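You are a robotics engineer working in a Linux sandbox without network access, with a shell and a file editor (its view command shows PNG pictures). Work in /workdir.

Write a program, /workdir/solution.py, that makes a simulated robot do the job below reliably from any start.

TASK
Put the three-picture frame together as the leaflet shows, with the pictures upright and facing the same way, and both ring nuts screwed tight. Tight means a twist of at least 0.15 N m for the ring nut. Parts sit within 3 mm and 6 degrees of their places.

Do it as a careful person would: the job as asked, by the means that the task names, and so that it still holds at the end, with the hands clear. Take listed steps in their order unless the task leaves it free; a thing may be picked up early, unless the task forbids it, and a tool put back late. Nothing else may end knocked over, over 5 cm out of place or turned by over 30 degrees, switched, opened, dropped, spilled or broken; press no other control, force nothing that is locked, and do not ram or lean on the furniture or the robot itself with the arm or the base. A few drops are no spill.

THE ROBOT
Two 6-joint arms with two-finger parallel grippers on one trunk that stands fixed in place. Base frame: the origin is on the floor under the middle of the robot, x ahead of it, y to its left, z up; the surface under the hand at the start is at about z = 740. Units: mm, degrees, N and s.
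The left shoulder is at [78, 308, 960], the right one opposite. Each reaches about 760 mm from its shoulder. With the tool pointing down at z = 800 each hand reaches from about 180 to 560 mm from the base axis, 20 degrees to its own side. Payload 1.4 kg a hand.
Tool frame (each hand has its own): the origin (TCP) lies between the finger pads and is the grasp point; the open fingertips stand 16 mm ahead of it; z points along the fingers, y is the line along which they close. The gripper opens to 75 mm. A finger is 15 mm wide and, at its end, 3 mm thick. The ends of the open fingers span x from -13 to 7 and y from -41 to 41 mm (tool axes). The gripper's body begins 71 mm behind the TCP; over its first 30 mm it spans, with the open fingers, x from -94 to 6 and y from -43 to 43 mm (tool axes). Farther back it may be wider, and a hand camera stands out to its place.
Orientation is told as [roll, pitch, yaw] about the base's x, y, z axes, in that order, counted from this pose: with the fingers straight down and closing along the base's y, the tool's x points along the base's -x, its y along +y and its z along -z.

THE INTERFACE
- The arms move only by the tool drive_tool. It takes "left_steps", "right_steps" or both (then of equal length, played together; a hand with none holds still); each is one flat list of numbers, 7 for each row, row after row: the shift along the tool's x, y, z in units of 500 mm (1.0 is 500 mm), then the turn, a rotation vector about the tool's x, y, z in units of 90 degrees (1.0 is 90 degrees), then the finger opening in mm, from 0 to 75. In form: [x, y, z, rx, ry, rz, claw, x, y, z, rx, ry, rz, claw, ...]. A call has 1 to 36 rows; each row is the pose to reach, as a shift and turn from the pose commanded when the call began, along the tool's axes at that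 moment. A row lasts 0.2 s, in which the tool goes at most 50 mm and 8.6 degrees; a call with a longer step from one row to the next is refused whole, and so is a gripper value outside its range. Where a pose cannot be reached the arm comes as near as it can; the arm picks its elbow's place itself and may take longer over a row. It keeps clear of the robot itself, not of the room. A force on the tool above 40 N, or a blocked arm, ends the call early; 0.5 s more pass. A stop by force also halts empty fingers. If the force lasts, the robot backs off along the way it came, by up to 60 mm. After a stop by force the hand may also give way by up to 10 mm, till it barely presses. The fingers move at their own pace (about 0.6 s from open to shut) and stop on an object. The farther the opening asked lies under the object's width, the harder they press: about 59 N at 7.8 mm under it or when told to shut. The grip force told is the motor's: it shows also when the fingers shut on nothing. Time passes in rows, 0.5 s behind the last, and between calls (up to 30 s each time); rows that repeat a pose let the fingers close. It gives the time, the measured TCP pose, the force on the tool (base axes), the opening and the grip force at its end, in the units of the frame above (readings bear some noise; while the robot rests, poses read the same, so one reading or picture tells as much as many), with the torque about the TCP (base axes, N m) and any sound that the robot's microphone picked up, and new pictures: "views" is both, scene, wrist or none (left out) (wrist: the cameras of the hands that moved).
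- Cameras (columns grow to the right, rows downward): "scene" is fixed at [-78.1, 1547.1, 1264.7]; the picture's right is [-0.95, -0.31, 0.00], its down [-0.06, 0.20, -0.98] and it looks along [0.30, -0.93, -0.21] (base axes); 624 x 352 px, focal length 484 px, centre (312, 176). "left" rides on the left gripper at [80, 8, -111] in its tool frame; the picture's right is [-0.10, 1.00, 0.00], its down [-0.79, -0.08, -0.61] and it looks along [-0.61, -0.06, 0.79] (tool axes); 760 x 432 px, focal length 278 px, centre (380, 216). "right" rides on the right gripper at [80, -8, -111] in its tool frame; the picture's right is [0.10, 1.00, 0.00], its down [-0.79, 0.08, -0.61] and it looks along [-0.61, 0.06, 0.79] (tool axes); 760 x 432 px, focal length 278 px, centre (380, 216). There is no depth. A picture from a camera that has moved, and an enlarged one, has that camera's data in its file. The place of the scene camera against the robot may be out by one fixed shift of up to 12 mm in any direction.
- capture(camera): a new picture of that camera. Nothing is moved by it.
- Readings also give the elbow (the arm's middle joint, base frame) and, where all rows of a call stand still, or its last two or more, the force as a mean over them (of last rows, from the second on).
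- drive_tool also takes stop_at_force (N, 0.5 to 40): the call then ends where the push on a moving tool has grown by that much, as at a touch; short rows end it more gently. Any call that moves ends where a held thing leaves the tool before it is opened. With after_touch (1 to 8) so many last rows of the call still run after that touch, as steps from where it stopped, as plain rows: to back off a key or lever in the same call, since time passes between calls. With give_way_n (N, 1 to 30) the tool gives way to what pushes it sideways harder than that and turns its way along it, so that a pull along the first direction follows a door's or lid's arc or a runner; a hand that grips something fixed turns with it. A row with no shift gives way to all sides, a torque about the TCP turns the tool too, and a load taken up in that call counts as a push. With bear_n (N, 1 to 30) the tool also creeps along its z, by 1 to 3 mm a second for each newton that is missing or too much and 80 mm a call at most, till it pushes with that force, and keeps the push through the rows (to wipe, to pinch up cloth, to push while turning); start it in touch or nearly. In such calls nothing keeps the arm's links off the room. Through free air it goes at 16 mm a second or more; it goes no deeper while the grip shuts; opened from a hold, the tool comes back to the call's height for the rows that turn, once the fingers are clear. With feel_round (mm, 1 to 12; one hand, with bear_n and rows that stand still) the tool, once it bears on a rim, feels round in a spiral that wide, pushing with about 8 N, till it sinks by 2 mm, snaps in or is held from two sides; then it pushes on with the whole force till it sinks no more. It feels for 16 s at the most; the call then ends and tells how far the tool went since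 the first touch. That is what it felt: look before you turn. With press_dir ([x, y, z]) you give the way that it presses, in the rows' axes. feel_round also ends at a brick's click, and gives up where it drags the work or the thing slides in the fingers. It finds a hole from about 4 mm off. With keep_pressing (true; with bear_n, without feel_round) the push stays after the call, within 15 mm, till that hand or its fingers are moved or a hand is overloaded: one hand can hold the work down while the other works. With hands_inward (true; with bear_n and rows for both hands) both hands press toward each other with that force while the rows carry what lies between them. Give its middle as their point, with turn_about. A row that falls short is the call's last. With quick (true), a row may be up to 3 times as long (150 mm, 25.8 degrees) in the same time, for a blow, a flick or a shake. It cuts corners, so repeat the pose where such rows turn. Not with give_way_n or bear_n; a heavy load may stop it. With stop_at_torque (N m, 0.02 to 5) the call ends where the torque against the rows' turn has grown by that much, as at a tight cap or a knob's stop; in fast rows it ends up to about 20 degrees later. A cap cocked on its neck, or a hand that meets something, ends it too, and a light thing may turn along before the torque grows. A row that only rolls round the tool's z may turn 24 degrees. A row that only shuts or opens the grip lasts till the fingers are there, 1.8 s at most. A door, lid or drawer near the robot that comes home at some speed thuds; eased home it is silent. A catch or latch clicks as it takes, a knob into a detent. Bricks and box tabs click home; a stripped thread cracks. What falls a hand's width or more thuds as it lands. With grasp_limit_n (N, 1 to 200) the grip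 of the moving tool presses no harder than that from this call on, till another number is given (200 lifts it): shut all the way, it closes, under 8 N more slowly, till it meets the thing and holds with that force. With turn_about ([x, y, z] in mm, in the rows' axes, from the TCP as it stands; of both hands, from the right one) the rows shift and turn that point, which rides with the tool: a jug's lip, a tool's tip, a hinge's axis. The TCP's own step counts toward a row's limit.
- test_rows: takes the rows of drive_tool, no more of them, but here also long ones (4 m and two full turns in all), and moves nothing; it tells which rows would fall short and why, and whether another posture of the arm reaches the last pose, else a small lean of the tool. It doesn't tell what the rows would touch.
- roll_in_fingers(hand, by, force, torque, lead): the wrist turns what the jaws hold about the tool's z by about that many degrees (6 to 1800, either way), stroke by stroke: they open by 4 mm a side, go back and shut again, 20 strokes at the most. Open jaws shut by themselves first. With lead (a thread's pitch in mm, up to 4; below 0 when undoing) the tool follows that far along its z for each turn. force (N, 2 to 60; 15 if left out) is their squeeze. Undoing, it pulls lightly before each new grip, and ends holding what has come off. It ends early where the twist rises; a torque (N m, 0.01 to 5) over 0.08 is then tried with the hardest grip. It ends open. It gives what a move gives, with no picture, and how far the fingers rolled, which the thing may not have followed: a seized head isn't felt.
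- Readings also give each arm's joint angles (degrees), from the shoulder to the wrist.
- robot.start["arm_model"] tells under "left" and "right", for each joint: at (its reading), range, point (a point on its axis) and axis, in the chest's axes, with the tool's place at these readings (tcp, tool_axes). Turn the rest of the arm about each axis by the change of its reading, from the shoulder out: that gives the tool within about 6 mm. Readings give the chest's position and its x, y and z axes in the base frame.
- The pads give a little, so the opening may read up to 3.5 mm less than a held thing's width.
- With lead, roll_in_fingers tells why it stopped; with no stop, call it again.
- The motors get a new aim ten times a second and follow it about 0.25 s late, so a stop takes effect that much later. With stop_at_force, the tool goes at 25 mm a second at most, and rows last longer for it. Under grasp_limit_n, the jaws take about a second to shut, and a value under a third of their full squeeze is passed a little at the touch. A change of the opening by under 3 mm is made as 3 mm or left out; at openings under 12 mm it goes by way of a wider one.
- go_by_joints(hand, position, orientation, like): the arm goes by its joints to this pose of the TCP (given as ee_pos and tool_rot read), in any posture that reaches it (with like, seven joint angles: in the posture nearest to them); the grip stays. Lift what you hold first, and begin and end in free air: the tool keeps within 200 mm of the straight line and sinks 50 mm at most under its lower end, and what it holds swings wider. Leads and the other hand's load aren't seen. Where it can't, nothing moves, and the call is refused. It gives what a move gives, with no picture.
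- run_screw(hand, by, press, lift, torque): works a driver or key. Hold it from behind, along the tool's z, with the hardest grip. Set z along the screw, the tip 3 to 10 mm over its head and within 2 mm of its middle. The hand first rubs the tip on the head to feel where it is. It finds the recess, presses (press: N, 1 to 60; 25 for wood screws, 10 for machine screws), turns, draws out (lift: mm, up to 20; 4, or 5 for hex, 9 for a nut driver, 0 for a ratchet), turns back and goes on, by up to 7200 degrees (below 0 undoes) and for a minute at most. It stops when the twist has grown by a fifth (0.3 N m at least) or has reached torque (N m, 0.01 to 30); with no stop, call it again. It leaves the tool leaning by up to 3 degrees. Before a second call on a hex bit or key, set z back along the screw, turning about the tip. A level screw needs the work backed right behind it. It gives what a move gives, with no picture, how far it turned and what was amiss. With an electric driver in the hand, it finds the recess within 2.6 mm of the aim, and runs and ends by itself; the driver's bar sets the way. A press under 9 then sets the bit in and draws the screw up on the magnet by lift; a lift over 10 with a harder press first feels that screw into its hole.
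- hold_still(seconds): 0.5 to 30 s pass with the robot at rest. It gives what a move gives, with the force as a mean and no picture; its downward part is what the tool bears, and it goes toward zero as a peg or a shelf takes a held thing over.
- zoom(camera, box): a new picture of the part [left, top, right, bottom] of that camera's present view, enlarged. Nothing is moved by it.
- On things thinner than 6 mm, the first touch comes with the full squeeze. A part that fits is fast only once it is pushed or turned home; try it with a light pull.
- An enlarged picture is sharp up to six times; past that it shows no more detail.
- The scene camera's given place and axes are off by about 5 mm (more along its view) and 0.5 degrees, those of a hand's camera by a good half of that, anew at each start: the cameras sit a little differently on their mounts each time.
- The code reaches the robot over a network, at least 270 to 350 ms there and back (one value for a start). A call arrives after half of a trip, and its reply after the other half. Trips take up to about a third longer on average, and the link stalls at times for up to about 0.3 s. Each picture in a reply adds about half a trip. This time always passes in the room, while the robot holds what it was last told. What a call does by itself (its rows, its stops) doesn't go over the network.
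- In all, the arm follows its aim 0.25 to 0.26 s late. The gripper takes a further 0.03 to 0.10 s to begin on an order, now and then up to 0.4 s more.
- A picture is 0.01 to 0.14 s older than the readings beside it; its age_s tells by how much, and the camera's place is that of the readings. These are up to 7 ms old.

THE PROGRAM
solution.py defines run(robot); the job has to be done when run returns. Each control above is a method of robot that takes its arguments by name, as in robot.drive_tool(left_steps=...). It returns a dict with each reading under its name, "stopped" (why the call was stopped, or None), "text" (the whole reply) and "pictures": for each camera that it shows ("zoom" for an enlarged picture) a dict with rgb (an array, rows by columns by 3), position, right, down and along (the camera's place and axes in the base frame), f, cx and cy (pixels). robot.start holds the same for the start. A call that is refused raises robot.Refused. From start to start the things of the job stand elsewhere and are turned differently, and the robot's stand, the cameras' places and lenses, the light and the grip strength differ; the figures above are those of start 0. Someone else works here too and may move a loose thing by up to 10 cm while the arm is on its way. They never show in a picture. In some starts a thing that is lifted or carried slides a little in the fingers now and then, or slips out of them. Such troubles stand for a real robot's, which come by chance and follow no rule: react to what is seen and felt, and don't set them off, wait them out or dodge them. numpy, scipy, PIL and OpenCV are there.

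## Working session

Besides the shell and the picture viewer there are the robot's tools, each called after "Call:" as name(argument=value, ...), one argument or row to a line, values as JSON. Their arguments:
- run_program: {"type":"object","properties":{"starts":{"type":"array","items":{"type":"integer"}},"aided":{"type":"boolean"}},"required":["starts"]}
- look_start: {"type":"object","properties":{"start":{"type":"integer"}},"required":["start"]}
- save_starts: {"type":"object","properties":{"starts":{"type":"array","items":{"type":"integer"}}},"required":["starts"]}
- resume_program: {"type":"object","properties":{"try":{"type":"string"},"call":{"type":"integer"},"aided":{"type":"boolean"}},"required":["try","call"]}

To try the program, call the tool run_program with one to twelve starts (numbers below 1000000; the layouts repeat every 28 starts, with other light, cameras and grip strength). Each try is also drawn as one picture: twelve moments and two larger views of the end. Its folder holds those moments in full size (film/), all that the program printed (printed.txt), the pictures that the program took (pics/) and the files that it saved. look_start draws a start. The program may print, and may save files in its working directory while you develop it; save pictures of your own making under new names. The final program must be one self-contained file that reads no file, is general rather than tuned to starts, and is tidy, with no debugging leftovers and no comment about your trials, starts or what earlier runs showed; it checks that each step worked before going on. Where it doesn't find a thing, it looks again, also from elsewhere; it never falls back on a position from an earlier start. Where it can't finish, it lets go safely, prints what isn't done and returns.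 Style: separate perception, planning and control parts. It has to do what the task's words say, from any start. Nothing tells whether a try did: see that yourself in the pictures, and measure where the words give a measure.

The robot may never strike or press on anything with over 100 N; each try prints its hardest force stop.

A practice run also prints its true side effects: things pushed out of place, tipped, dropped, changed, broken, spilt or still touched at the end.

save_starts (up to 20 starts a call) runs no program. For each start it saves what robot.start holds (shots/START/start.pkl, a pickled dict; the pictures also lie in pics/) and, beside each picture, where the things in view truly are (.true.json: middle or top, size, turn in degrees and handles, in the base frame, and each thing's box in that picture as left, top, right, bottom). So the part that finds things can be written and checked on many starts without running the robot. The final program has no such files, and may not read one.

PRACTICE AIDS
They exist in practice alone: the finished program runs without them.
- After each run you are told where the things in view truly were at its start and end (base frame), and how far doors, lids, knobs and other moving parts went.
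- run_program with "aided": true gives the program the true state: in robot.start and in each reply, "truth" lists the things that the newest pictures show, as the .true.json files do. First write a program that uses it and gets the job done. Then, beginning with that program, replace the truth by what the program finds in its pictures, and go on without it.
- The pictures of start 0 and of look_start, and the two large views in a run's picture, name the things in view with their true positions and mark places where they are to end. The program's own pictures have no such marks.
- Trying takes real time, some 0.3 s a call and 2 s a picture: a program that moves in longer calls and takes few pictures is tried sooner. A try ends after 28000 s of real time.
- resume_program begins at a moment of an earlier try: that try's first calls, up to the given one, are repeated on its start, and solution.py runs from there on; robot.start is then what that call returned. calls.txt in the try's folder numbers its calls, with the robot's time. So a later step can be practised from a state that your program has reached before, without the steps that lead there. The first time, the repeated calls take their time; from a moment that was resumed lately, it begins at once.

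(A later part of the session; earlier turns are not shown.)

```bash
cd /workdir && sed -n 1010,1500p solution.py
```

```text
    """A step cannot go on as planned."""


# The tool's pose on a thing, the thing's width there, the opening to come with, and how awkward the grip is. Only a
# `final` grip can bring the thing to its goal. The fingers go `sink` mm lower than told, and may touch the kinds `brush`.
Grip = namedtuple("Grip", "tool width opening cost sink final brush", defaults=[0.0, True, ()])
Move = namedtuple("Move", "cost hand grip place final")

TRUNK = np.array([((-300, -440, 0), (160, 440, 880)), ((-300, -380, 0), (115, 380, 1100))], float)
# By the number of the link: boxes that enclose an arm, and balls that stand for its forearm and its wrist's motors.
ARM_BOXES = {1: np.array([((-45, -45, -45), (45, 45, 309))], float), 2: np.array([((-45, -45, -45), (290, 45, 105))], float),
             3: np.array([((-40, -38, -112), (108, 38, -36))], float),
             6: np.array([((-94, -62, -260), (110, 62, -50)), ((-60, -50, -50), (8, 50, 16))], float)}
ARM_BALLS = {2: np.array([(x, 0, 55, 45) for x in (60, 130, 190, 245)], float), 3: np.array([(73, 0, -74, 46)], float)}


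def box_distance(points, boxes):
    """How far points lie outside the nearest box; below zero inside one."""
    flat = np.ascontiguousarray(points.reshape(-1, 3).T)[:, None]
    beyond = np.maximum(boxes[:, 0].T[..., None] - flat, flat - boxes[:, 1].T[..., None])
    return (np.linalg.norm(np.maximum(beyond, 0), axis=0) + np.minimum(beyond.max(0), 0)).min(0).reshape(points.shape[:-1])


def strain(q):
    """How near a posture is to a straight elbow or to the end of a joint's range; infinite where there is none."""
    room = np.minimum(q - JOINT_RANGES[0], JOINT_RANGES[1] - q) / (15, 15, 45, 15, 15, 12)
    return np.nan_to_num(np.square(np.maximum(1 - room, 0)).sum(-1), nan=np.inf)


def joint_path(side, corners, length=32.0, degrees=6.0):
    """Joint angles, row by row, along straight joint-space legs; the tool starts and stops softly."""
    fine = np.concatenate([np.linspace(a, b, 40)[bool(k):] for k, (a, b) in enumerate(zip(corners, corners[1:]))])
    steps = offset(tool_at(side, fine[:-1]), tool_at(side, fine[1:]))
    rows = np.r_[0, np.cumsum(np.maximum(np.linalg.norm(steps[:, :3], axis=1) / length, np.linalg.norm(steps[:, 3:], axis=1) / degrees))]
    pace = np.ones(int(rows[-1]) + 3)
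    pace[[0, -1]], pace[[1, -2]] = 0.3, 0.7
    marks = np.cumsum(pace) / pace.sum() * rows[-1]
    return np.stack([np.interp(marks, rows, column) for column in fine.T], 1)


class Planner:
    """Finds poses and routes that are within reach and clear of everything on the map."""
    DETOUR = 0.45

    def __init__(self, world):
        self.world = world

    def clearance(self, T, balls, but=()):
        """For each pose, the gap between balls that ride on it and the table and the things. What a hand holds
        is about to move, and counts as larger."""
        points = np.ascontiguousarray(apply(T, balls[:, :3]).reshape(-1, 3).T)
        gap, radii = points[2] - TABLE + FLOOR_GIVE, np.resize(balls[:, 3], points.shape[1])
        for thing in self.world.things:
            if thing not in but:
                back, kind = inv(thing.pose), thing.kind
                local = back[:3, :3] @ points + back[:3, 3:]
                near = (np.abs(local - kind.middle[:, None]) - kind.half[:, None]).max(0) < radii + 65
                if near.any():
                    gap[near] = np.minimum(gap[near], box_distance(local[:, near].T, kind.bounds) - 25 * isinstance(thing.carrier, Hand))
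        return (gap - radii).reshape(*T.shape[:-2], -1).min(-1)

    def arm_clearance(self, hand, q, but=()):
        poses = hand.links(q)
        return np.min([self.clearance(poses[..., k, :, :], balls, but) for k, balls in ARM_BALLS.items()], 0)

    def load(self, hand):
        return [thing for thing in self.world.things if thing.carrier is hand]

    def bulk(self, hand):
        """The balls of a hand and of what it carries."""
        loads = [np.c_[apply(thing.place, thing.kind.balls[:, :3]), thing.kind.balls[:, 3]] for thing in self.load(hand)]
        return np.concatenate([gripper_balls(hand.opening)] + loads)

    def room(self, hand, q):
        """For each posture, the gap between the things and an arm with what it carries."""
        return np.minimum(self.clearance(hand.tool_at(q), self.bulk(hand), self.load(hand)), self.arm_clearance(hand, q, self.load(hand)))

    def elbow_room(self, hand, q):
        """The same for the gap to the rest of the robot."""
        poses, balls = hand.links(q), {6: self.bulk(hand)[::3], **ARM_BALLS}
        points = np.concatenate([apply(poses[:, k], some[:, :3]) for k, some in balls.items()], 1)
        other = next(other for other in self.world.hands.values() if other is not hand)
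        theirs = other.links(other.joints)
        gaps = [box_distance(apply(inv(theirs[k]), points), boxes) for k, boxes in ARM_BOXES.items()] + [box_distance(points, TRUNK)]
        gaps[-1][:, len(balls[6]):] = np.inf
        return (np.min(gaps, 0) - np.concatenate(list(balls.values()))[:, 3]).min(1)

    def raised(self, hand, q, height):
        """Postures that take the tool straight up, and draw it in toward the shoulder where it has to be."""
        T = tool_at(hand.side, q)
        inward = unit((shoulder(hand.side) - T[:3, 3]) * (1, 1, 0))
        for drawn in (0, 0.3, 0.6, 1.0):
            way = joints_for(hand.side, pose(np.outer(np.linspace(0, height, 1 + height // 25), drawn * inward + EZ)) @ T)
            if np.isfinite(way).all():
                return [q, *way[1:]]
        return [q]

    def route(self, hand, goal):
        """Joint angles that lead to the posture `goal`, over the things if the straight way is not clear."""
        if not np.isfinite(goal).all():
            raise Trouble(f"the {hand.side} arm cannot reach")
        start, options = hand.joints, []
        ends = np.minimum(self.room(hand, np.array([start, goal])), 20)
        apart = min(self.elbow_room(hand, start[None])[0] - 2, 15)
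        for first, last in sorted(itertools.product((0, 50, 100, 150), repeat=2), key=sum):
            corners = self.raised(hand, start, first) + self.raised(hand, goal, last)[::-1]
            probe = joint_path(hand.side, corners, 8.0, 3.0)
            poses = hand.tool_at(probe)
            aside = [np.linalg.norm(poses[:, :2, 3] - poses[k, :2, 3], axis=1) + np.abs(probe - probe[k])[:, 4:].max(1) for k in (0, -1)]
            wanted = np.minimum(np.minimum(ends[0] + 0.3 * aside[0], ends[1] + 0.3 * aside[1]) - 2, 20) - 20 * (aside[0] < 5)
            short = max((wanted - self.room(hand, probe)).max(), (apart - self.elbow_room(hand, probe[::3])).max())
            if short <= 0:
                return joint_path(hand.side, corners)
            options.append((short, corners))
        short, corners = min(options, key=lambda option: option[0])
        if short > 10:
            raise Trouble(f"the {hand.side} arm has no clear way")
        return joint_path(hand.side, corners)

    def viewpoint(self, hand, points, distance, wanted, room=25.0):
        """A posture in which the camera sees some points past the fingers, looking along `wanted` if it can."""
        points = np.reshape(points, (-1, 3))
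        middle, ray = points.mean(0), unit(np.array([-0.36, 0, 1]))
        azimuth = np.degrees(np.arctan2(*(middle - shoulder(hand.side))[1::-1]))
        swing, lean, roll, far = lattice(range(-90, 91, 30), range(-10, 71, 10), range(-90, 91, 30), (1.0, 1.25, 1.6)).T
        R = turn(2, azimuth + swing) @ turn(1, -lean) @ turn(2, roll) @ FINGERS_DOWN
        poses = pose(middle) @ R @ pose(-hand.mount[:3, 3] - np.outer(distance * far, ray))
        q, seen = hand.joints_for(poses), apply(inv(poses @ hand.mount), points)
        lost = hidden(seen.reshape(-1, 3), [(inv(hand.mount), gripper_boxes(hand.opening), 2.0)]).reshape(len(poses), -1)
        lost |= (np.abs(seen[..., :2]) > seen[..., 2:] * (1.3, 0.73)).any(-1)
        cost = 0.5 * strain(q) + np.abs(q - hand.joints).max(1) / 150 + 2 * (far - 1) + 2 * lost.mean(1)
        cost += 3 * (1 - ((R[:, :3, :3] @ ray) @ unit(np.atleast_2d(wanted)).T).max(1))
        screens = [(hand.camera @ place, boxes, grow) for place, boxes, grow in self.world.blockers(hand, hand)]
        order = np.argsort(cost)[:np.isfinite(cost).sum()]
        for some in (order[k:k + 60] for k in range(0, len(order), 60)):
            for k in some[(self.room(hand, q[some]) > room) & (self.elbow_room(hand, q[some]) > 40)]:
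                back = inv(poses[k] @ hand.mount)
                sight = apply(back, [middle])
                if not hidden(sight - 30 * unit(sight), [(back @ T, boxes, grow) for T, boxes, grow in screens])[0]:
                    return q[k]
        raise Trouble(f"the {hand.side} camera cannot be brought there")

    def effort(self, hand, places, grips, but=(), gap=3.0):
        """How awkward each grip is on a thing at these places (the first is where it is taken or let go), with the
        hand's way in and way up; infinite where it is impossible."""
        tools = stack([places])[None] @ stack([grip.tool for grip in grips])[:, None]
        ways = np.concatenate([tools[:, :1] @ shift(z=-45), tools, shift(z=25) @ tools[:, -1:]], 1)
        q = hand.joints_for(ways)
        strains = strain(q)
        cost = strains.mean(1) + 3 * strains[:, 1:-1].max(1)
        sorts = [(grip.opening, grip.width, grip.brush) for grip in grips]
        for sort in {sort for sort, value in zip(sorts, cost) if np.isfinite(value)}:
            some = np.isfinite(cost) & [other == sort for other in sorts]
            wide, narrow = gripper_balls(sort[0]), gripper_balls(sort[1] + 6)
            ignored = [*but, *(thing for thing in self.world.things if thing.kind in sort[2])]
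            room = np.c_[self.clearance(ways[some, :2], wide, ignored), self.clearance(ways[some, 1:], narrow, ignored),
                         self.arm_clearance(hand, q[some], but) - 8,
                         (box_distance(apply(ways[some], wide[:, :3]), TRUNK) - wide[:, 3]).min(-1) - 12].min(1)
            cost[some] += np.where(room < gap, np.inf, 0.2 * np.exp((gap - np.maximum(room, gap)) / 5))
        return cost

    def next_move(self, thing, grips, goals, spots=(), shunned=()):
        """The first move on the easiest way to one of the goals, by way of spots on the table where that is needed:
        the cost of the whole way, the hand, the grip, and where to put the thing. Tool poses near the shunned
        ones have failed before."""
        hands = list(self.world.hands.values())
        own = [thing] + [rider for rider in self.world.things if rider.carrier is thing]

        def efforts(places, but):
            return np.array([[self.effort(hand, place, grips, but) for hand in hands] for place in places])

        def prices(place):
            tools = place @ stack([grip.tool for grip in grips])
            return np.array([grip.cost for grip in grips]) + sum(0.5 * np.exp(-np.square(offset(tool, tools) / 20).sum(1)) for tool in shunned)

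        here = efforts([thing.pose], [thing])[0] + prices(thing.pose)
        keep = [k for k, grip in enumerate(grips) if grip.final or k in np.argsort(here.min(0))[:12]]
        grips, here = [grips[k] for k in keep], here[:, keep]
        barred = np.array([0 if grip.final else np.inf for grip in grips])
        places, there, rest = list(goals), efforts(goals, own) + barred, np.zeros(len(goals))
        if (here + there).min() > self.DETOUR and len(spots):
            places, there = places + list(spots), np.concatenate([there, efforts(spots, own)])
            rest = np.r_[rest, np.full(len(spots), np.inf)]
            retake = there[len(goals):] + np.array([prices(spot) for spot in spots])[:, None] + barred + self.DETOUR
            for _ in range(3):
                rest[len(goals):] = (retake + (there + rest[:, None, None]).min(0)).min((1, 2))
        total = here + there + rest[:, None, None]
        place, hand, grip = np.unravel_index(total.argmin(), total.shape)
        return Move(total.min(), hands[hand], grips[grip], stack([places[place]])[0], place < len(goals))

    def best_drag(self, nut, grips, length=55.0):
        """The hand, the hook and the level way that leave a lying nut, trailing by its ring, easiest to grip."""
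        hands, hooks, options = list(self.world.hands.values()), ring_hooks(), []
        rest = pose(apply(LYING, RING) * (-1, -1, 0)) @ LYING
        ground, outline = nut.pose @ inv(rest), ring_of(ring_of(circle(12, 16), 4), 0)
        for heading in range(0, 360, 30):
            way = length * turn(2, heading)[:3, 0]
            path = pose(np.outer(np.linspace(0, 1, 20), way))
            trailing = pose(ground[:3, 3] + 0.9 * way) @ turn(2, heading) @ rest
            after = min((self.effort(hand, trailing, grips, [nut]) + [grip.cost for grip in grips]).min() for hand in hands)
            rubbing = np.mean(self.clearance(path @ ground, outline, [nut]) < 0)
            for hand in hands:
                costs = self.effort(hand, path[::6] @ nut.pose, hooks, [nut], 1.0) + [hook.cost for hook in hooks]
                options.append((costs.min() + min(after, 3) + 5 * rubbing, hand, hooks[costs.argmin()], way))
        cost, hand, hook, way = min(options, key=lambda option: option[0])
        if not np.isfinite(cost):
            raise Trouble("the ring nut is out of reach")
        return hand, hook, way

    def easiest(self, thing, grip, places, costs):
        """The easiest of some places, which have their own costs, for a thing as it has come to lie in the fingers."""
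        grip = grip._replace(tool=inv(thing.place))
        efforts = [self.effort(thing.carrier, place, [grip], [thing], 1.0)[0] for place in places]
        return stack([places[np.argmin(np.minimum(efforts, 3) + costs)]])[0]


def grip_at(point, frame, lean, bite=0.0):
    """The tool's pose with its fingers `lean` degrees off the frame's -z, and `point` `bite` mm ahead of the TCP."""
    return pose(point) @ frame @ turn(1, -lean) @ FINGERS_DOWN @ shift(z=-bite)


def post_grips(beside_rod):
    """Grips across the grooves, across the faces and, shallow enough to stay in front of a rod, on the near flange."""
    by_grooves = [Grip(grip_at((0, 0, 70), turn(2, yaw), lean), 17.9, 42, (lean - 15) ** 2 / 4000 + 0.4 * (lean < 0), final=not beside_rod)
                  for yaw in (0, 180) for lean in range(-30, 51, 10)]
    by_faces = [Grip(grip_at((0, 0, 70), turn(2, yaw), lean), 20.0, 42, 0.1 + (lean - 5) ** 2 / 2500 + 0.4 * (lean < 0), final=lean >= 0)
                for yaw in (90, 270) for lean in range(-30, 51, 10)]
    by_flange = [Grip(grip_at((0, 0, 74), turn(2, yaw) @ shift(x=-back), lean), 17.9, 42, 0.1 + (lean - 30) ** 2 / 4000, brush=(FOOT,))
                 for yaw in (0, 180) for lean, back in ((35, 19), (45, 17), (55, 17))]
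    return by_grooves + by_faces + by_flange * beside_rod


def lying_post_grips():
    """Fingertip grips on a post that lies; those near its top that lean little can stand it up."""
    return [Grip(grip_at((0, 0, z), turn(2, yaw), lean, 11) @ turn(2, spin), 20.0 if yaw % 180 else 17.9, 30, 0.0, 1.0, lean < 70)
            for yaw in range(0, 360, 90) for z, lean, spin in ((66, 50, 0), (66, 65, 0), (55, 80, 0), (43, 90, 0), (30, 115, 0),
                                                                 (55, 65, 180), (43, 90, 180), (30, 105, 180))]


def card_grips():
    """Grips across the edges and, for where those are out of reach, across the faces."""
    return ([Grip(grip_at((0, 0, 60), np.eye(4), lean, 8), 70.0, WIDEST, (lean - 25) ** 2 / 5000) for lean in range(10, 61, 5)]
            + [Grip(grip_at((0, 0, 60), turn(2, yaw) @ shift(x=along), lean, 8), 5.0, 30, 1.2 + (lean - 20) ** 2 / 5000 + (along / 60) ** 2)
               for yaw in (90, 270) for along in (0, -12, -22) for lean in range(10, 56, 5)])


def head_grips():
    return [Grip(grip_at((0, 0, 8), turn(2, yaw) @ shift(x=along), lean, 9.7 + lean / 10), 34.0, 56, (lean - 20) ** 2 / 5000 + (along / 40) ** 2)
            for yaw in (90, 270) for along in (0, -15, -30) for lean in range(0, 41, 5)]


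def lying_tool(point, frame, lean, width, height):
    """The tool's pose on a point of a nut that lies as LYING tells, with the lowest fingertip this high."""
    tool = grip_at(apply(LYING, point), frame, lean, 10)
    tips = apply(tool, gripper_balls(width + 6)[:, :3])
    lowest = tips[np.abs(tips[:, 2] - tips[:, 2].min()) < 0.5].mean(0)
    aside = (apply(LYING, point) - lowest) @ frame[:3, 0] * frame[:3, 0] * (1, 1, 0) * min(abs(lean) / 30, 1) * (0.6 if lean > 0 else 0.3)
    return inv(LYING) @ pose(aside) @ shift(z=height - lowest[2]) @ tool


def lying_nut_grips():
    """Grips across the barrel, the higher ones for a nut next to a rim, and across the edges of the ring."""
    grips = [Grip(lying_tool(RING, turn(2, 0), -32, RING_WIDTH, 0.7), RING_WIDTH, 42, 0.15, 1.5)]
    for yaw, skew, lean, roll in itertools.product((0, 180), (-30, -15, 0, 15, 30), (-12, 0, 15, 30, 42), (-30, -15, 0, 15, 30)):
        frame, width = turn(2, yaw + skew) @ turn(0, roll), BARREL_WIDTH + abs(skew) / 8
        cost = (lean ** 2 + 3 * roll ** 2 + 4 * skew ** 2) / 12000
        grips.append(Grip(lying_tool((0, 0, 6), frame, lean, BARREL_WIDTH, 1.5 - abs(roll) // 30 / 2), width, width + 10, cost, 0.0, skew == 0 and abs(roll) < 20))
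        if abs(roll) < 20:
            grips.append(Grip(lying_tool((0, 0, 6), frame, lean, BARREL_WIDTH, 6.5 - 0.1 * abs(roll)), width, width + 10, cost + 0.7, 1.5, False))
        if roll == 0 and abs(skew) < 20:
            grips.append(Grip(lying_tool(RING, frame, lean, RING_WIDTH, 0.7), RING_WIDTH, 34, cost + 0.15, 1.5, False))
    return grips


def ring_hooks():
    """The shut hand with its lowest fingertip in the ring of a lying nut."""
    hooks = []
    for yaw, lean, roll in itertools.product(range(0, 360, 15), (15, 30, 42, 55), (-60, 0, 60)):
        tool = turn(2, yaw) @ turn(1, -lean) @ turn(2, roll) @ FINGERS_DOWN
        tips = apply(tool, lattice((-5, 7), (-3, 3), 16))
        lowest = np.r_[tips[tips[:, 2] < tips[:, 2].min() + 5, :2].mean(0), tips[:, 2].min()]
        tool = inv(LYING) @ pose(apply(LYING, RING) * (1, 1, 0) - lowest) @ tool
        hooks.append(Grip(tool, 0.0, 0, ((lean - 30) ** 2 + roll ** 2 / 4) / 3000, 1.0, False))
    return hooks


def standing_nut_grips():
    return [turning_grip(yaw, lean) for yaw in (0, 70, 90, 110, 180, 250, 270, 290) for lean in (10, 20, 30, 40)]


def turning_grip(yaw, lean):
    """A grip from above on an upright nut: on its barrel, or at a yaw of 0 or 180 on the edges of its ring."""
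    return Grip(grip_at((0, 0, 7), turn(2, yaw), lean, 16), BARREL_WIDTH if yaw % 180 else RING_WIDTH, 44, lean ** 2 / 8000 + 0.1 * (yaw % 180 == 0))


# ======================================================================================================================
# Control: the link to the robot, and arms that make up for their own friction
# ======================================================================================================================

class Link:
    """Makes the calls, and hands every reading on to the map."""

    def __init__(self, robot, world):
        self.robot, self.world = robot, world
        self.read(robot.start)

    def call(self, control, **arguments):
        try:
            reply = getattr(self.robot, control)(**arguments)
        except self.robot.Refused as refusal:
            raise Trouble(f"{control} was refused: {refusal}") from refusal
        self.read(reply)
        return reply

    def read(self, reply):
        for side, hand in self.world.hands.items():
            if side + "_ee_pos" not in reply:
                continue
            q = np.delete(np.array(reply[side + "_joint angles"], float), 2)
            tool = pose(reply[side + "_ee_pos"], Rotation.from_euler("xyz", reply[side + "_tool_rot"], degrees=True).as_matrix())
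            J = joint_jacobian(side, q)
            q += np.linalg.solve(J.T @ J + 0.5 * np.eye(6), J.T @ offset(tool_at(side, q), tool @ FINGERS_DOWN))
            if hand.reading is not None:
                hand.play = np.clip(hand.play - (q - hand.reading) / 0.15, -1, 1)
                self.world.moved(hand, np.abs(q - hand.reading).max())
            hand.reading, hand.opening = q, float(reply[side + "_grip_width"])


class Arm:
    """Moves one hand. A joint stops short of its command by a lag that depends on the way it last went;
    the commands lead by that lag, which is learned as the arm moves."""
    FRICTION = np.array([0.38, 0.8, 0.68, 0.42, 0.42, 0.4])
    CREEP_GAIN = np.array([0.3, 0.3, 0.3, 1, 1, 0.7])

    def __init__(self, link, hand):
        self.link, self.hand, self.side = link, hand, hand.side
        self.commanded, self.jaws = None, WIDEST
        self.centre, self.band = np.zeros(6), self.FRICTION.copy()
        self.synchronise()

    def synchronise(self):
        """Gives the arm an absolute command, so that the rows that follow start from a known pose."""
        q = np.clip(self.hand.reading + self.centre, *JOINT_RANGES)
        self.commanded, tool = tool_at(self.side, self.hand.reading), tool_at(self.side, q)
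        angles = Rotation.from_matrix((tool @ inv(FINGERS_DOWN))[:3, :3]).as_euler("xyz", degrees=True)
        with suppress(Trouble):
            self.link.call("go_by_joints", hand=self.side, position=tool[:3, 3].tolist(), orientation=angles.tolist(), like=np.insert(q, 2, 0).tolist())
            self.commanded = tool

    def send(self, poses, jaws=None, **options):
        """Commands these poses, a row each. Any stop is trouble, unless it only tells that something shifted in the
        jaws as they moved."""
        standing, self.jaws = jaws is not None, self.jaws if jaws is None else float(jaws)
        poses = stepped(stack([self.commanded, poses]), 45, 8)
        while len(poses):
            rows = np.c_[offset(self.commanded, poses) / (500, 500, 500, 90, 90, 90), np.full(len(poses), self.jaws)][:36]
            rows = rows[np.maximum.accumulate(np.linalg.norm(rows[:, 3:6], axis=1)) < 1.9]
            reply = self.link.call("drive_tool", **{self.side + "_steps": rows.ravel().tolist()}, **options)
            self.commanded, poses = poses[len(rows) - 1], poses[len(rows):]
            astray = np.linalg.norm(self.commanded[:3, 3] - tool_at(self.side, self.hand.reading)[:3, 3]) > 35
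            if reply["stopped"] or astray:
                self.synchronise()
                if not standing:
                    raise Trouble(f"the {self.side} arm was stopped: {reply['stopped'] or 'it fell short'}")
                return self.link.call("drive_tool", **{self.side + "_steps": [0, 0, 0, 0, 0, 0, self.jaws] * 3})
        return reply

    def follow(self, path, learn=0.4, **options):
        """Takes the joints along a path. Where nothing is in the way, the share `learn` of the miss corrects the lag,
        and so does the creeping of joints that were to stay still."""
        hand, path = self.hand, np.asarray(path, float)
        if not np.isfinite(path).all():
            raise Trouble(f"the {self.side} arm cannot reach")
        anchor = start = hand.joints
        way, run, aims = np.zeros(6), np.zeros(6), []
        for q in path:
            going = np.abs(q - anchor) > np.where(way == np.sign(q - anchor), 0.0, 0.03)
            turned = going & (np.sign(q - anchor) != way)
            run = np.where(turned, 0, run) + going * np.abs(q - anchor)
            way, anchor = np.where(going, np.sign(q - anchor), way), np.where(going, q, anchor)
            aims.append(anchor + way * self.band * np.interp(run, (0, 0.1, 0.8, 2), (0.2, 0.62, 0.8, 1)))
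        reply = self.send(tool_at(self.side, np.array(aims) + self.centre), **options)
        hand.play = np.where(run > 1.0, -way, hand.play)
        short = learn * np.clip(anchor - hand.joints, -1, 1) * (run > 0.5)
        crept = np.clip(hand.joints - start, -1, 1) * (run == 0) * (learn > 0)
        self.centre = np.clip(self.centre + 0.8 * short - self.CREEP_GAIN * (crept + 0.3 * self.band * np.clip(crept / 0.2, -1, 1) ** 3), -1, 1)
        self.band = np.clip(self.band + 0.2 * short * way, 0.6 * self.FRICTION, 1.5 * self.FRICTION)
        return reply

    def glide(self, *goals, pace=6.0, about=(0, 0, 0), **options):
        """Goes through the tool poses on straight lines for the tool's point `about`, by `pace` mm a row.
        A wrist joint that would only stick and slip is held still, and the big joints make up for it."""
        hand, point = self.hand, pose(about)
        poses = stepped(stack([hand.pose, *goals]) @ point, pace, min(0.6 * pace, 5.0)) @ inv(point)
        path = np.clip(hand.joints_for(poses, loosely=True), *JOINT_RANGES)
        if np.abs(offset(poses, hand.tool_at(path))).max() > 8:
            raise Trouble(f"the {self.side} arm cannot reach")
        still = (np.abs(path - hand.joints).max(0) < 0.55) & (np.arange(6) > 2)
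        J = (adjoint(inv(point)) @ joint_jacobian(self.side, hand.joints))[:3]
        withheld = (path - hand.joints) * still
        path = path - withheld + np.pad(withheld @ np.linalg.solve(J[:, :3], J).T, ((0, 0), (0, 3)))
        return self.follow(path, **options)

    def trim(self, step):
        """Turns some joints by small angles. Each swings out first, so that it always comes in from the same side."""
        out = -np.array([1.2, 1.8, 1.8, 2, 2, 2.5]) * (step != 0)
        self.follow(self.hand.joints + step + np.outer((0.7, 1, 1, 0.75, 0.5, 0.3, 0.15, 0.05, 0), out), learn=0.45)

    def dip(self, degrees):
        """Lowers the tool by the shoulder alone: the other joints stay stuck, so the way is known exactly."""
        self.follow(self.hand.joints + np.outer((0.6, 1), degrees * np.eye(6)[1]), learn=0)

    def set_jaws(self, opening, rows=3, **options):
        return self.send(stack([self.commanded] * rows), opening, **options)


class Eye:
    """Takes pictures with one hand's camera and corrects the map by them."""

    def __init__(self, link, hand):
        self.link, self.world, self.hand = link, link.world, hand
        first = Shot(link.robot.start["pictures"][hand.side])
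        self.focal, self.size = first.f, first.size

    def shoot(self, points=None, margin=12.0):
        """The whole picture, or the closest enlargement that shows these points with a margin in mm."""
        if points is not None:
            seen = apply(inv(self.hand.camera), np.reshape(points, (-1, 3)))
            pixels = self.focal * seen[:, :2] / np.maximum(seen[:, 2:], 1) + self.size / 2
            rim = self.focal * margin / max(seen[:, 2].min(), 50)
            half = self.size / 2 * max(1 / 6, ((np.ptp(pixels, axis=0) + 2 * rim) / self.size).max())
            if half[0] < 0.42 * self.size[0]:
                middle = np.clip((pixels.min(0) + pixels.max(0)) / 2, half, self.size - half)
                reply = self.link.call("zoom", camera=self.hand.side, box=np.r_[middle - half, middle + half].tolist())
                return Shot(reply["pictures"]["zoom"])
        return Shot(self.link.call("capture", camera=self.hand.side)["pictures"][self.hand.side])

    def trial(self, shot, body, shape=None):
        """Fits a thing where it is expected. The fit agrees if enough of the outline lies there, and the thing
        counts as found if enough of it shows as well."""
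        seen, _, doubt = self.world.expect(body, self.hand)
        shape = shape or body.kind.shape
        fit = fit_shape(shape, seen, shot, self.world.blockers(self.hand, body), doubt + shape.error)
        step = offset(seen, fit.seen)
        fit.agrees = fit.support > max(0.55, 0.95 - 0.05 * fit.pieces) and step @ np.linalg.solve(doubt + shape.error, step) < 60
        fit.found = fit.agrees and fit.pieces >= 8
        return fit

    def fit(self, shot, body, shape=None):
        """Fits a thing, and corrects the map if the fit agrees."""
        fit = self.trial(shot, body, shape)
        if fit.agrees:
            self.world.saw(body, self.hand, fit, (shape or body.kind.shape).error)
        return fit


# ======================================================================================================================
# Control: skills
# ======================================================================================================================

Lookout = namedtuple("Lookout", "hand joints")
SHUT = 1.5
# Where one try after another is aimed, in units of the tolerance, in case the pictures mislead a little.
DITHER = 1.3 * np.array([(0, 0), (0, 0), (0, 0), (1, 0), (-1, 0), (0, 1), (0, -1), (0, 0)])


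def sparing_step(J, miss):
    """The step that mends most of a miss with the fewest joints, since each joint that moves adds its own error."""
    count = J.shape[1]
    masks = lattice(*[(0, 1)] * count)[1:]
    steps = np.array([-np.linalg.solve((J * mask).T @ (J * mask) + 0.05 * np.eye(count), (J * mask).T @ miss) for mask in masks])
    return np.clip(steps[np.argmin(np.linalg.norm(miss + steps @ J.T, axis=1) + 0.3 * masks.sum(1))], -3, 3)


class Worker:
    """Looks at things, takes them, carries them and lowers them into places."""

    def __init__(self, robot):
        self.world = Map()
        self.link, self.planner = Link(robot, self.world), Planner(self.world)
        self.left, self.right = self.hands = tuple(self.world.hands.values())
        self.arms = {hand: Arm(self.link, hand) for hand in self.hands}
        self.eyes = {hand: Eye(self.link, hand) for hand in self.hands}
        self.move, self.home, self.shunned = None, None, []

    def other(self, hand):
        return self.left if hand is self.right else self.right

    def go(self, hand, q):
        self.arms[hand].follow(self.planner.route(hand, q))
```

```bash
cd /workdir && sed -n 1500,1870p solution.py
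```

```text
    def park(self, hand):
        q = joints_for(hand.side, shift(260, -430 * SENSE[hand.side], 1000) @ FINGERS_DOWN)
        if np.abs(q - hand.joints).max() > 3:
            self.go(hand, q)

    def calibrate(self, hand):
        """Finds where the camera sits on the hand, from the fingers that it sees."""
        for opening in (30, 48):
            self.arms[hand].set_jaws(opening)
            shot = self.eyes[hand].shoot(apply(hand.pose, [(0, -opening / 2, 5), (0, opening / 2, 5)]))
            self.eyes[hand].fit(shot, hand, finger_shape(hand.opening))

    def look(self, hand, thing, *others, frame=None, margin=10.0):
        """Fits a thing, and others with it, in the closest picture of it (or of the points `frame`) that the camera
        gives from where it is. Tells whether the thing was found, along with one of the others at least."""
        shot = self.eyes[hand].shoot(apply(thing.pose, thing.kind.balls[:, :3]) if frame is None else frame, margin)
        around = [self.eyes[hand].fit(shot, body).found for body in others]
        return self.eyes[hand].fit(shot, thing).found and (any(around) or not others)

    def look_from(self, lookouts, frames, thing, *others, margin=10.0):
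        """The same for several frames from each lookout; a lookout without joint angles is where its hand is."""
        def way(lookout):
            return 0 if lookout.joints is None else np.abs(lookout.joints - lookout.hand.joints).max()

        found = []
        for lookout in sorted(lookouts, key=way):
            if way(lookout) > 3:
                self.go(*lookout)
            found.append(any([self.look(lookout.hand, thing, *others, frame=frame, margin=margin) for frame in frames]))
        return found

    def take(self, hand, thing, grip):
        arm = self.arms[hand]
        self.park(self.other(hand))
        arm.set_jaws(grip.opening, 1)
        self.go(hand, hand.joints_for(thing.pose @ grip.tool @ shift(z=-45)))
        self.shunned.append(thing.pose @ grip.tool)
        if not self.look(hand, thing, margin=15):
            self.world.loosen(thing, spread([3] * 3, [3] * 3))
            if not self.look(hand, thing, margin=25):
                raise Trouble(f"the {thing.kind.name} is not where it was")
        room = min((grip.opening - grip.width) / 2 - 1.5, 3.0)
        for tries in range(7):
            arm.glide(thing.pose @ grip.tool @ shift(z=-22), pace=8, learn=0.7)
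            self.look(hand, thing)
            if abs(offset(hand.pose, thing.pose @ grip.tool @ shift(z=-22))[1]) < room + 0.08 * tries:
                break
            arm.glide(thing.pose @ grip.tool @ shift(z=-40), pace=10, learn=0)
        arm.glide(shift(z=-grip.sink) @ thing.pose @ grip.tool, pace=7, learn=0)
        miss, self.home = offset(thing.pose @ grip.tool, hand.pose), thing.pose
        if miss[2] < -4.5:
            raise Trouble(f"the fingers do not get around the {thing.kind.name}")
        for rider in self.world.things:
            if rider.carrier is thing:
                self.world.hand_over(rider, None)
        arm.set_jaws(0, 2)
        if grip.width == RING_WIDTH and 2.5 < hand.opening < 5:     # the ring has rolled, and is held by its faces
            grip = grip._replace(tool=turn(2, 90) @ grip.tool, width=4.0)
        if not max(grip.width - 5, SHUT) < hand.opening < grip.width + 1.5:
            raise Trouble(f"the {thing.kind.name} is not in the fingers")
        doubt = spread(2, 1, 2, 5, 8, 5) if thing.kind is NUT else spread(1, 0.3, 1, 0.4, 1.5, 0.4)
        self.world.put(thing, inv(grip.tool @ nudge(miss * (1, 0, 1, 0, 1, 0))), recast(doubt, grip.tool), hand)
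        arm.glide(shift(z=25) @ hand.pose, pace=8, learn=0)
        self.check_hold(thing)
        self.shunned.pop()

    def drag(self, nut, grips):
        """Hooks the fingertips into the ring of a lying nut that is hard to grip, and draws it into the open."""
        hand, hook, way = self.planner.best_drag(nut, grips)
        arm = self.arms[hand]
        self.park(self.other(hand))
        arm.set_jaws(0, 1)
        self.go(hand, hand.joints_for(shift(z=35) @ nut.pose @ hook.tool))
        for height in (22, 16, -hook.sink):
            if not self.look(hand, nut, margin=15) and height > 20:
                raise Trouble("the ring nut is not where it was")
            arm.glide(shift(z=height) @ nut.pose @ hook.tool, learn=0.7 * (height > 0))
        arm.glide(pose(way) @ shift(z=-hook.sink) @ nut.pose @ hook.tool, pace=4, learn=0)
        self.world.put(nut, pose(way) @ nut.pose, spread([10] * 3, [30] * 3))
        arm.glide(shift(z=35) @ hand.pose, pace=8, learn=0)
        arm.set_jaws(WIDEST, 1)

    def check_hold(self, thing, *others, lookouts=(), frames=(None,)):
        """Looks at a thing in the fingers, where it may have slid."""
        if thing.carrier.opening < SHUT:
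            raise Trouble(f"the {thing.kind.name} has slipped out of the fingers")
        for slide, margin in ((spread(0.3, 0.05, 0.3, 0.1, 0.5, 0.1), 10), (spread(4, 0.3, 4, 1, 8, 1), 25)):
            self.world.loosen(thing, recast(slide, inv(thing.place)))
            found = self.look_from(lookouts or [Lookout(thing.carrier, None)], frames, thing, *others, margin=margin)
            if all(found):
                break
        if not any(found):
            raise Trouble(f"the {thing.kind.name} is not seen where it should be")

    def carry(self, thing, place):
        self.go(thing.carrier, thing.carrier.joints_for(place @ inv(thing.place)))

    def let_go(self, thing, opening):
        hand = thing.carrier
        self.world.hand_over(thing, None)
        self.world.loosen(thing, spread([1] * 3, [1] * 3))
        self.arms[hand].set_jaws(opening, 3)
        self.arms[hand].glide(hand.pose @ shift(z=-40), pace=10, learn=0)

    def put_down(self, thing, place, opening):
        hand = thing.carrier
        self.carry(thing, shift(z=20) @ place)
        with suppress(Trouble):
            self.check_hold(thing)
        for depth in (5, 9, 13):
            self.arms[hand].glide(shift(z=-depth) @ place @ inv(thing.place), pace=4, learn=0)
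            if thing.pose[2, 3] - place[2, 3] > 2.5 - depth:
                break
        self.let_go(thing, opening)

    def fetch(self, thing, grips, goals, spots=()):
        """Gets a thing into a hand in such a way that it can be brought to one of the goals."""
        for _ in range(5):
            if thing.carrier is None:
                self.move = move = self.planner.next_move(thing, grips, goals, spots, self.shunned)
                if not np.isfinite(move.cost):
                    break
                self.take(move.hand, thing, move.grip)
            if self.move.final:
                costs = [np.abs(offset(stack([goal])[0], self.move.place)).max() / 300 for goal in goals]
                return self.move._replace(place=self.planner.easiest(thing, self.move.grip, goals, costs))
            turns, spots = np.arange(-30, 31, 10), [spot for spot in spots if np.abs(offset(spot, self.move.place)).max() > 5]
            places = pose(self.move.place[:3, 3]) @ turn(2, turns) @ pose(R=self.move.place[:3, :3])
            self.put_down(thing, self.planner.easiest(thing, self.move.grip, places, np.abs(turns) / 40), self.move.grip.opening)
            self.world.loosen(thing, spread([1] * 3, [2] * 3))
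            self.look(self.move.hand, thing)
        raise Trouble(f"no way was found to take the {thing.kind.name}")

    def held(self):
        return next((thing for thing in self.world.things if isinstance(thing.carrier, Hand)), None)

    def caught(self, thing):
        """Whether a held thing is still among others, so that it would drag them along."""
        return self.planner.clearance(thing.pose[None], thing.kind.balls, [thing])[0] < 0

    def draw_clear(self, hand):
        """Takes a hand straight up, till it is clear of everything along with what it holds."""
        poses = shift(z=np.arange(0.0, 121, 10)) @ hand.pose
        poses = poses[np.minimum.accumulate(np.isfinite(hand.joints_for(poses)).all(1))]
        clear = np.flatnonzero(self.planner.room(hand, hand.joints_for(poses)) > 15) if len(poses) else []
        if len(poses) > 1 and 0 not in clear:
            self.arms[hand].glide(poses[clear[0] if len(clear) else -1], pace=8, learn=0)

    def aim(self, thing, base, place, points, look, within, height=8.0):
        """Hovers a held thing over its pose `place` on `base`, such that a dip of the shoulder brings its `points`
        `within` so many mm (along x and y) of where they are then. `look()` brings the map up to date.
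        Returns the degrees of dip for each mm, and the height that the thing hovers at."""
        hand = thing.carrier
        arm, joints = self.arms[hand], [0, 1, 2, 5][:2 + len(points)]

        def misses(q):
            now, lower = (apply(inv(base.pose) @ hand.tool_at(q + dip * np.eye(6)[1]) @ thing.place, points) for dip in (0, 1))
            away = now - apply(place, points)
            aside = (away - (lower - now) * away[:, 2:] / (lower - now)[:, 2:])[:, :2]
            return np.r_[(aside / within).ravel(), (away[:, 2].min() - height) / 3], (now - lower)[:, 2].mean()

        def askew():
            now = inv(base.pose) @ thing.pose
            return np.abs(offset(place, now)[3:]).max() > 2.5 or np.ptp(apply(now, points)[:, 2]) > 6

        for trims in range(24):
            if trims == 0 or askew():
                arm.glide(*(base.pose @ shift(z=np.array([height + 10, height + 2])) @ place @ inv(thing.place)),
                          about=apply(thing.place, points).mean(0), learn=0.7)
            else:
                miss = misses(hand.joints)[0]
                J = np.array([misses(hand.joints + 0.1 * np.eye(6)[k])[0] - miss for k in joints]).T / 0.1
                arm.trim(np.eye(6)[joints].T @ sparing_step(J, miss))
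            if trims == 0 or trims % 5 == 4 or np.abs(misses(hand.joints)[0]).max() < 1 + 0.06 * trims:
                look()
            miss, sink = misses(hand.joints)
            if np.abs(miss).max() < 1 + 0.06 * trims and not askew():
                return 1 / sink, height + 3 * miss[-1]
        raise Trouble(f"the {thing.kind.name} cannot be brought over its place")

    def peck(self, thing, base, place, points, look, within, depth, tries=0):
        """Aims, and dips to `depth` mm below the place. Returns the degrees of dip for each mm."""
        rate, height = self.aim(thing, base, shift(*DITHER[tries] * within) @ place, points, look, within)
        self.arms[thing.carrier].dip(rate * (height + depth))
        return rate

    def lower(self, thing, base, places, about=(0, 0, 0), pace=4.0):
        self.arms[thing.carrier].glide(*(base.pose @ stack(places) @ inv(thing.place)), about=apply(thing.place, about), pace=pace, learn=0)


# ======================================================================================================================
# Control: taking stock of the table
# ======================================================================================================================

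class Surveyor(Worker):
    """Looks over the table, from one outlook after another, till all things of the job are on the map."""
    STOCK = {FOOT: 1, LEAFLET: 1, HEAD: 1, POST: 4, CARD: 3, TRAY: 2, NUT: 2}
    # For the left hand, and mirrored for the right one: the TCP's place, its forward lean and its yaw.
    OUTLOOKS = (((330, 90, 1010, 18, -10), (300, 340, 1020, 12, 0), (350, 280, 1000, 28, 0)),
                ((420, 200, 960, 15, -20), (280, 430, 980, 25, -15), (430, 300, 960, 20, 0)),
                ((270, 200, 990, 0, 0), (360, 20, 980, 10, -25), (300, 480, 1000, 10, 20), (400, 420, 980, 30, 10)))

    def __init__(self, robot):
        super().__init__(robot)
        self.strayed, self.bar, self.fallen = set(), 0.0, []

    def every(self, kind):
        return [thing for thing in self.world.things if thing.kind is kind]

    def missing(self):
        return [kind for kind, count in self.STOCK.items() if len(self.every(kind)) < count]

    def loose(self, kind):
        """The things of a kind that are not yet part of the frame."""
        return [thing for thing in self.every(kind) if not isinstance(thing.carrier, Thing)]

    def survey(self):
        """Forgets what stands on the table, apart from the frame, and finds it anew. Poor fits and fallen parts are
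        taken only after the first outlooks have shown nothing better."""
        for thing in [thing for thing in self.world.things if thing.carrier is None and thing.kind not in (FOOT, HOLDER)]:
            self.world.remove(thing)
        self.shunned, self.strayed = self.shunned[-6:], set(self.hands)
        for outlooks, self.bar, self.fallen in zip(self.OUTLOOKS, (0.75, 0.7, 0.0), ([], FALLEN, FALLEN)):
            for hand in self.hands:
                for x, y, z, lean, yaw in outlooks:
                    if self.missing() or outlooks is self.OUTLOOKS[0]:
                        side = -SENSE[hand.side]
                        self.go(hand, joints_for(hand.side, shift(x, side * y, z) @ turn(2, side * yaw) @ turn(1, -lean) @ FINGERS_DOWN))
                        self.scan(hand)
                self.park(hand)
        self.strayed.clear()
        for thing in self.loose(POST) + self.loose(CARD) + self.loose(HEAD):
            if tilt_of(thing.pose) < 45:
                self.world.rests(thing, (0, 0, 0), self.floor_under(thing), 0.5)

    def floor_under(self, thing):
        return TABLE + 5 * any(np.all(np.abs(apply(inv(tray.pose), thing.pose[:3, 3])[:2]) < (160, 100)) for tray in self.every(TRAY))

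    def inspect(self, thing):
        """Finds a small thing anew from close by, along with what is around it."""
        point = apply(thing.pose, thing.kind.middle)
        hand = self.left if point[1] > 0 else self.right
        self.park(self.other(hand))
        self.world.remove(thing)
        known = self.every(thing.kind)
        for wanted in ((0.5, 0, -1), (0.4, 0.7, -1), (0.4, -0.7, -1)):
            self.go(hand, self.planner.viewpoint(hand, point, 260, wanted, 50))
            self.scan(hand)
            if self.every(thing.kind) != known:
                return self.every(thing.kind)[-1]
        raise Trouble(f"the {thing.kind.name} is not where it was")

    def scan(self, hand):
        """Checks the large things that are known in the hand's whole picture, and looks for the missing ones.
        The foot rail comes first, since all else is placed against it."""
        shot = self.eyes[hand].shoot()
        overview = Overview(shot, hand.camera)
        if hand in self.strayed:
            if not (self.orient(hand, overview) if self.every(FOOT) else self.seek(hand, overview, CLUES[FOOT])):
                return
            self.strayed.remove(hand)
        for thing in [thing for kind in (FOOT, HEAD, POST, TRAY, LEAFLET) for thing in self.every(kind) if kind is not POST or thing.carrier is None]:
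            if np.linalg.norm(thing.pose[:3, 3] - hand.camera[:3, 3]) < Overview.RANGE:
                self.eyes[hand].fit(shot, thing)
        for clue in [*CLUES.values(), *self.fallen]:
            self.seek(hand, overview, clue)

    def orient(self, hand, overview):
        """Ties a hand to the frame, though either of them may be far from where the map has it."""
        foot, clue, memory = self.every(FOOT)[0], CLUES[FOOT], self.world.memory()
        parts = [thing for kind in (HEAD, FOOT, POST) for thing in self.every(kind) if foot in (thing, thing.carrier)]

        def trial(ground):
            self.world.recall(memory)
            if ground is not None:
                if foot.carrier:
                    self.world.loosen(foot.carrier, spread(60, 60, 0, 0, 0, 15))
                self.world.glimpsed(foot, hand, ground @ clue.rests[0], 1.3 * clue.step, clue.spin)
            fits = [self.eyes[hand].fit(overview.shot, part) for part in parts]
            share = sum(fit.support * fit.pieces for fit in fits) / (sum(fit.pieces for fit in fits) + 4)
            return share * any(fit.found for fit in fits) - 0.05 * (ground is not None)

        grounds, scores = [None], [trial(None)]
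        while len(grounds) < 4 and max(scores) < 0.72:
            self.world.recall(memory)
            ground = overview.guess(clue, hand.camera, self.world.blockers(hand)[:2], grounds[1:])
            if ground is None:
                break
            grounds.append(ground)
            scores.append(trial(ground))
        self.world.recall(memory)
        return max(scores) > 0.6 and trial(grounds[np.argmax(scores)]) > 0.6

    def seek(self, hand, overview, clue):
        """Looks closely at the likely places for things of a kind; tells whether all of them are known then."""
        tried = []
        while clue.kind in self.missing() and len(tried) < 8:
            ground = self.guess(hand, overview, clue, tried)
            if ground is None:
                break
            tried.append(ground)
            self.discover(hand, clue, ground)
        return clue.kind not in self.missing()

    def guess(self, hand, overview, clue, tried):
        """The likeliest place for a thing that is neither tried nor taken by a known thing."""
        back, base = inv(hand.camera), next(iter(self.every(clue.base)), None)
        if base:
            known = self.every(clue.kind)
        else:
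            known = [thing for thing in self.world.things
                     if thing.kind not in (TRAY, PEG) and (clue.kind is NUT or thing.carrier not in self.every(TRAY))]
        blockers = self.world.blockers(hand)[:2] + [(back @ thing.pose, thing.kind.bounds, 3.0) for thing in known]
        taken = tried + [thing.pose for thing in self.every(TRAY) if clue.kind is TRAY]
        return overview.guess(clue, hand.camera, blockers, taken, base)

    def suppose(self, hand, clue, ground, rest):
        """Puts a thing on the map as it was glimpsed, with the holder, collar or stand that it comes in."""
        doubt = spread(1000, 1000, clue.give, clue.sway, clue.sway, 300)
        thing = self.world.add(clue.kind, ground @ rest, recast(doubt, inv(rest)))
        self.world.glimpsed(thing, hand, thing.pose, 1.3 * clue.step, clue.spin)
        if clue.kind in SUPPORTS and tilt_of(rest) < 45:
            self.world.add(SUPPORTS[clue.kind], np.eye(4), 1e-4 * np.eye(6), thing)
        return thing

    def discover(self, hand, clue, ground):
        """Looks closely at a place where a thing may be, and keeps the thing on the map if its outline is there."""
        eye, kind, fits = self.eyes[hand], clue.kind, []
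        shot = eye.shoot(np.concatenate([apply(ground @ rest, corners_of(box)) for rest in clue.rests for box in kind.bounds]))
        for rest in clue.rests:
            thing = self.suppose(hand, clue, ground, rest)
            fits.append(eye.trial(shot, thing))
            self.world.remove(thing)
        fit, rest = max(zip(fits, clue.rests), key=lambda pair: pair[0].found * pair[0].support * pair[0].pieces / (pair[0].pieces + 10))
        if fit.found and fit.support > max(clue.support, self.bar) and fit.pieces >= clue.pieces:
            turned = yaw_of(inv(ground) @ hand.camera @ fit.seen @ inv(rest))
            thing = self.suppose(hand, clue, ground @ turn(2, turned), rest)
            self.world.saw(thing, hand, fit, kind.shape.error)
            if kind is CARD:
                thing.hue = art_hue(shot, fit.seen)
            if kind is TRAY:
                for fixture, place in LEFT_FIXTURES if thing.pose[1, 3] > 0 else RIGHT_FIXTURES:
                    self.world.add(fixture, turn(2, 180 * (thing.pose[0, 0] < 0)) @ place, 1e-4 * np.eye(6), thing)


# ======================================================================================================================
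# The job
# ======================================================================================================================

PICTURE_PLACES = {"flower": 81.1, "elephant": 0.0, "fish": -81.1}
HOLDER_PLAY = spread(0.35, 0.5, 0.05, 0.03, 0.2, 0.1)
SEATED = {POST: spread(0.25, 0.25, 0.1, 0.1, 0.1, 1.0), HEAD: spread(0.6, 0.6, 0.15, 0.04, 0.3, 0.2)}
TURNING_FORCE = 30
TIGHT_READING = 0.45
# The hand that puts a part in, the part's kind, its place on the foot rail, and the things that are seen with it.
Goal = namedtuple("Goal", "hand kind place others")


class Assembly(Surveyor):
    """The steps of the leaflet."""

    def __init__(self, robot):
        super().__init__(robot)
        self.foot, self.holder, self.goal = None, None, None

    def steps(self):
        """What is to be done, in order. The first nut waits just over the head rail, so that it does not lever the
        rail's other end up."""
        return [("finding the parts", self.take_stock),
                *[(f"post {k + 1}", partial(self.set_post, SOCKETS[socket])) for k, socket in enumerate((1, 0, 2, 3))],
```

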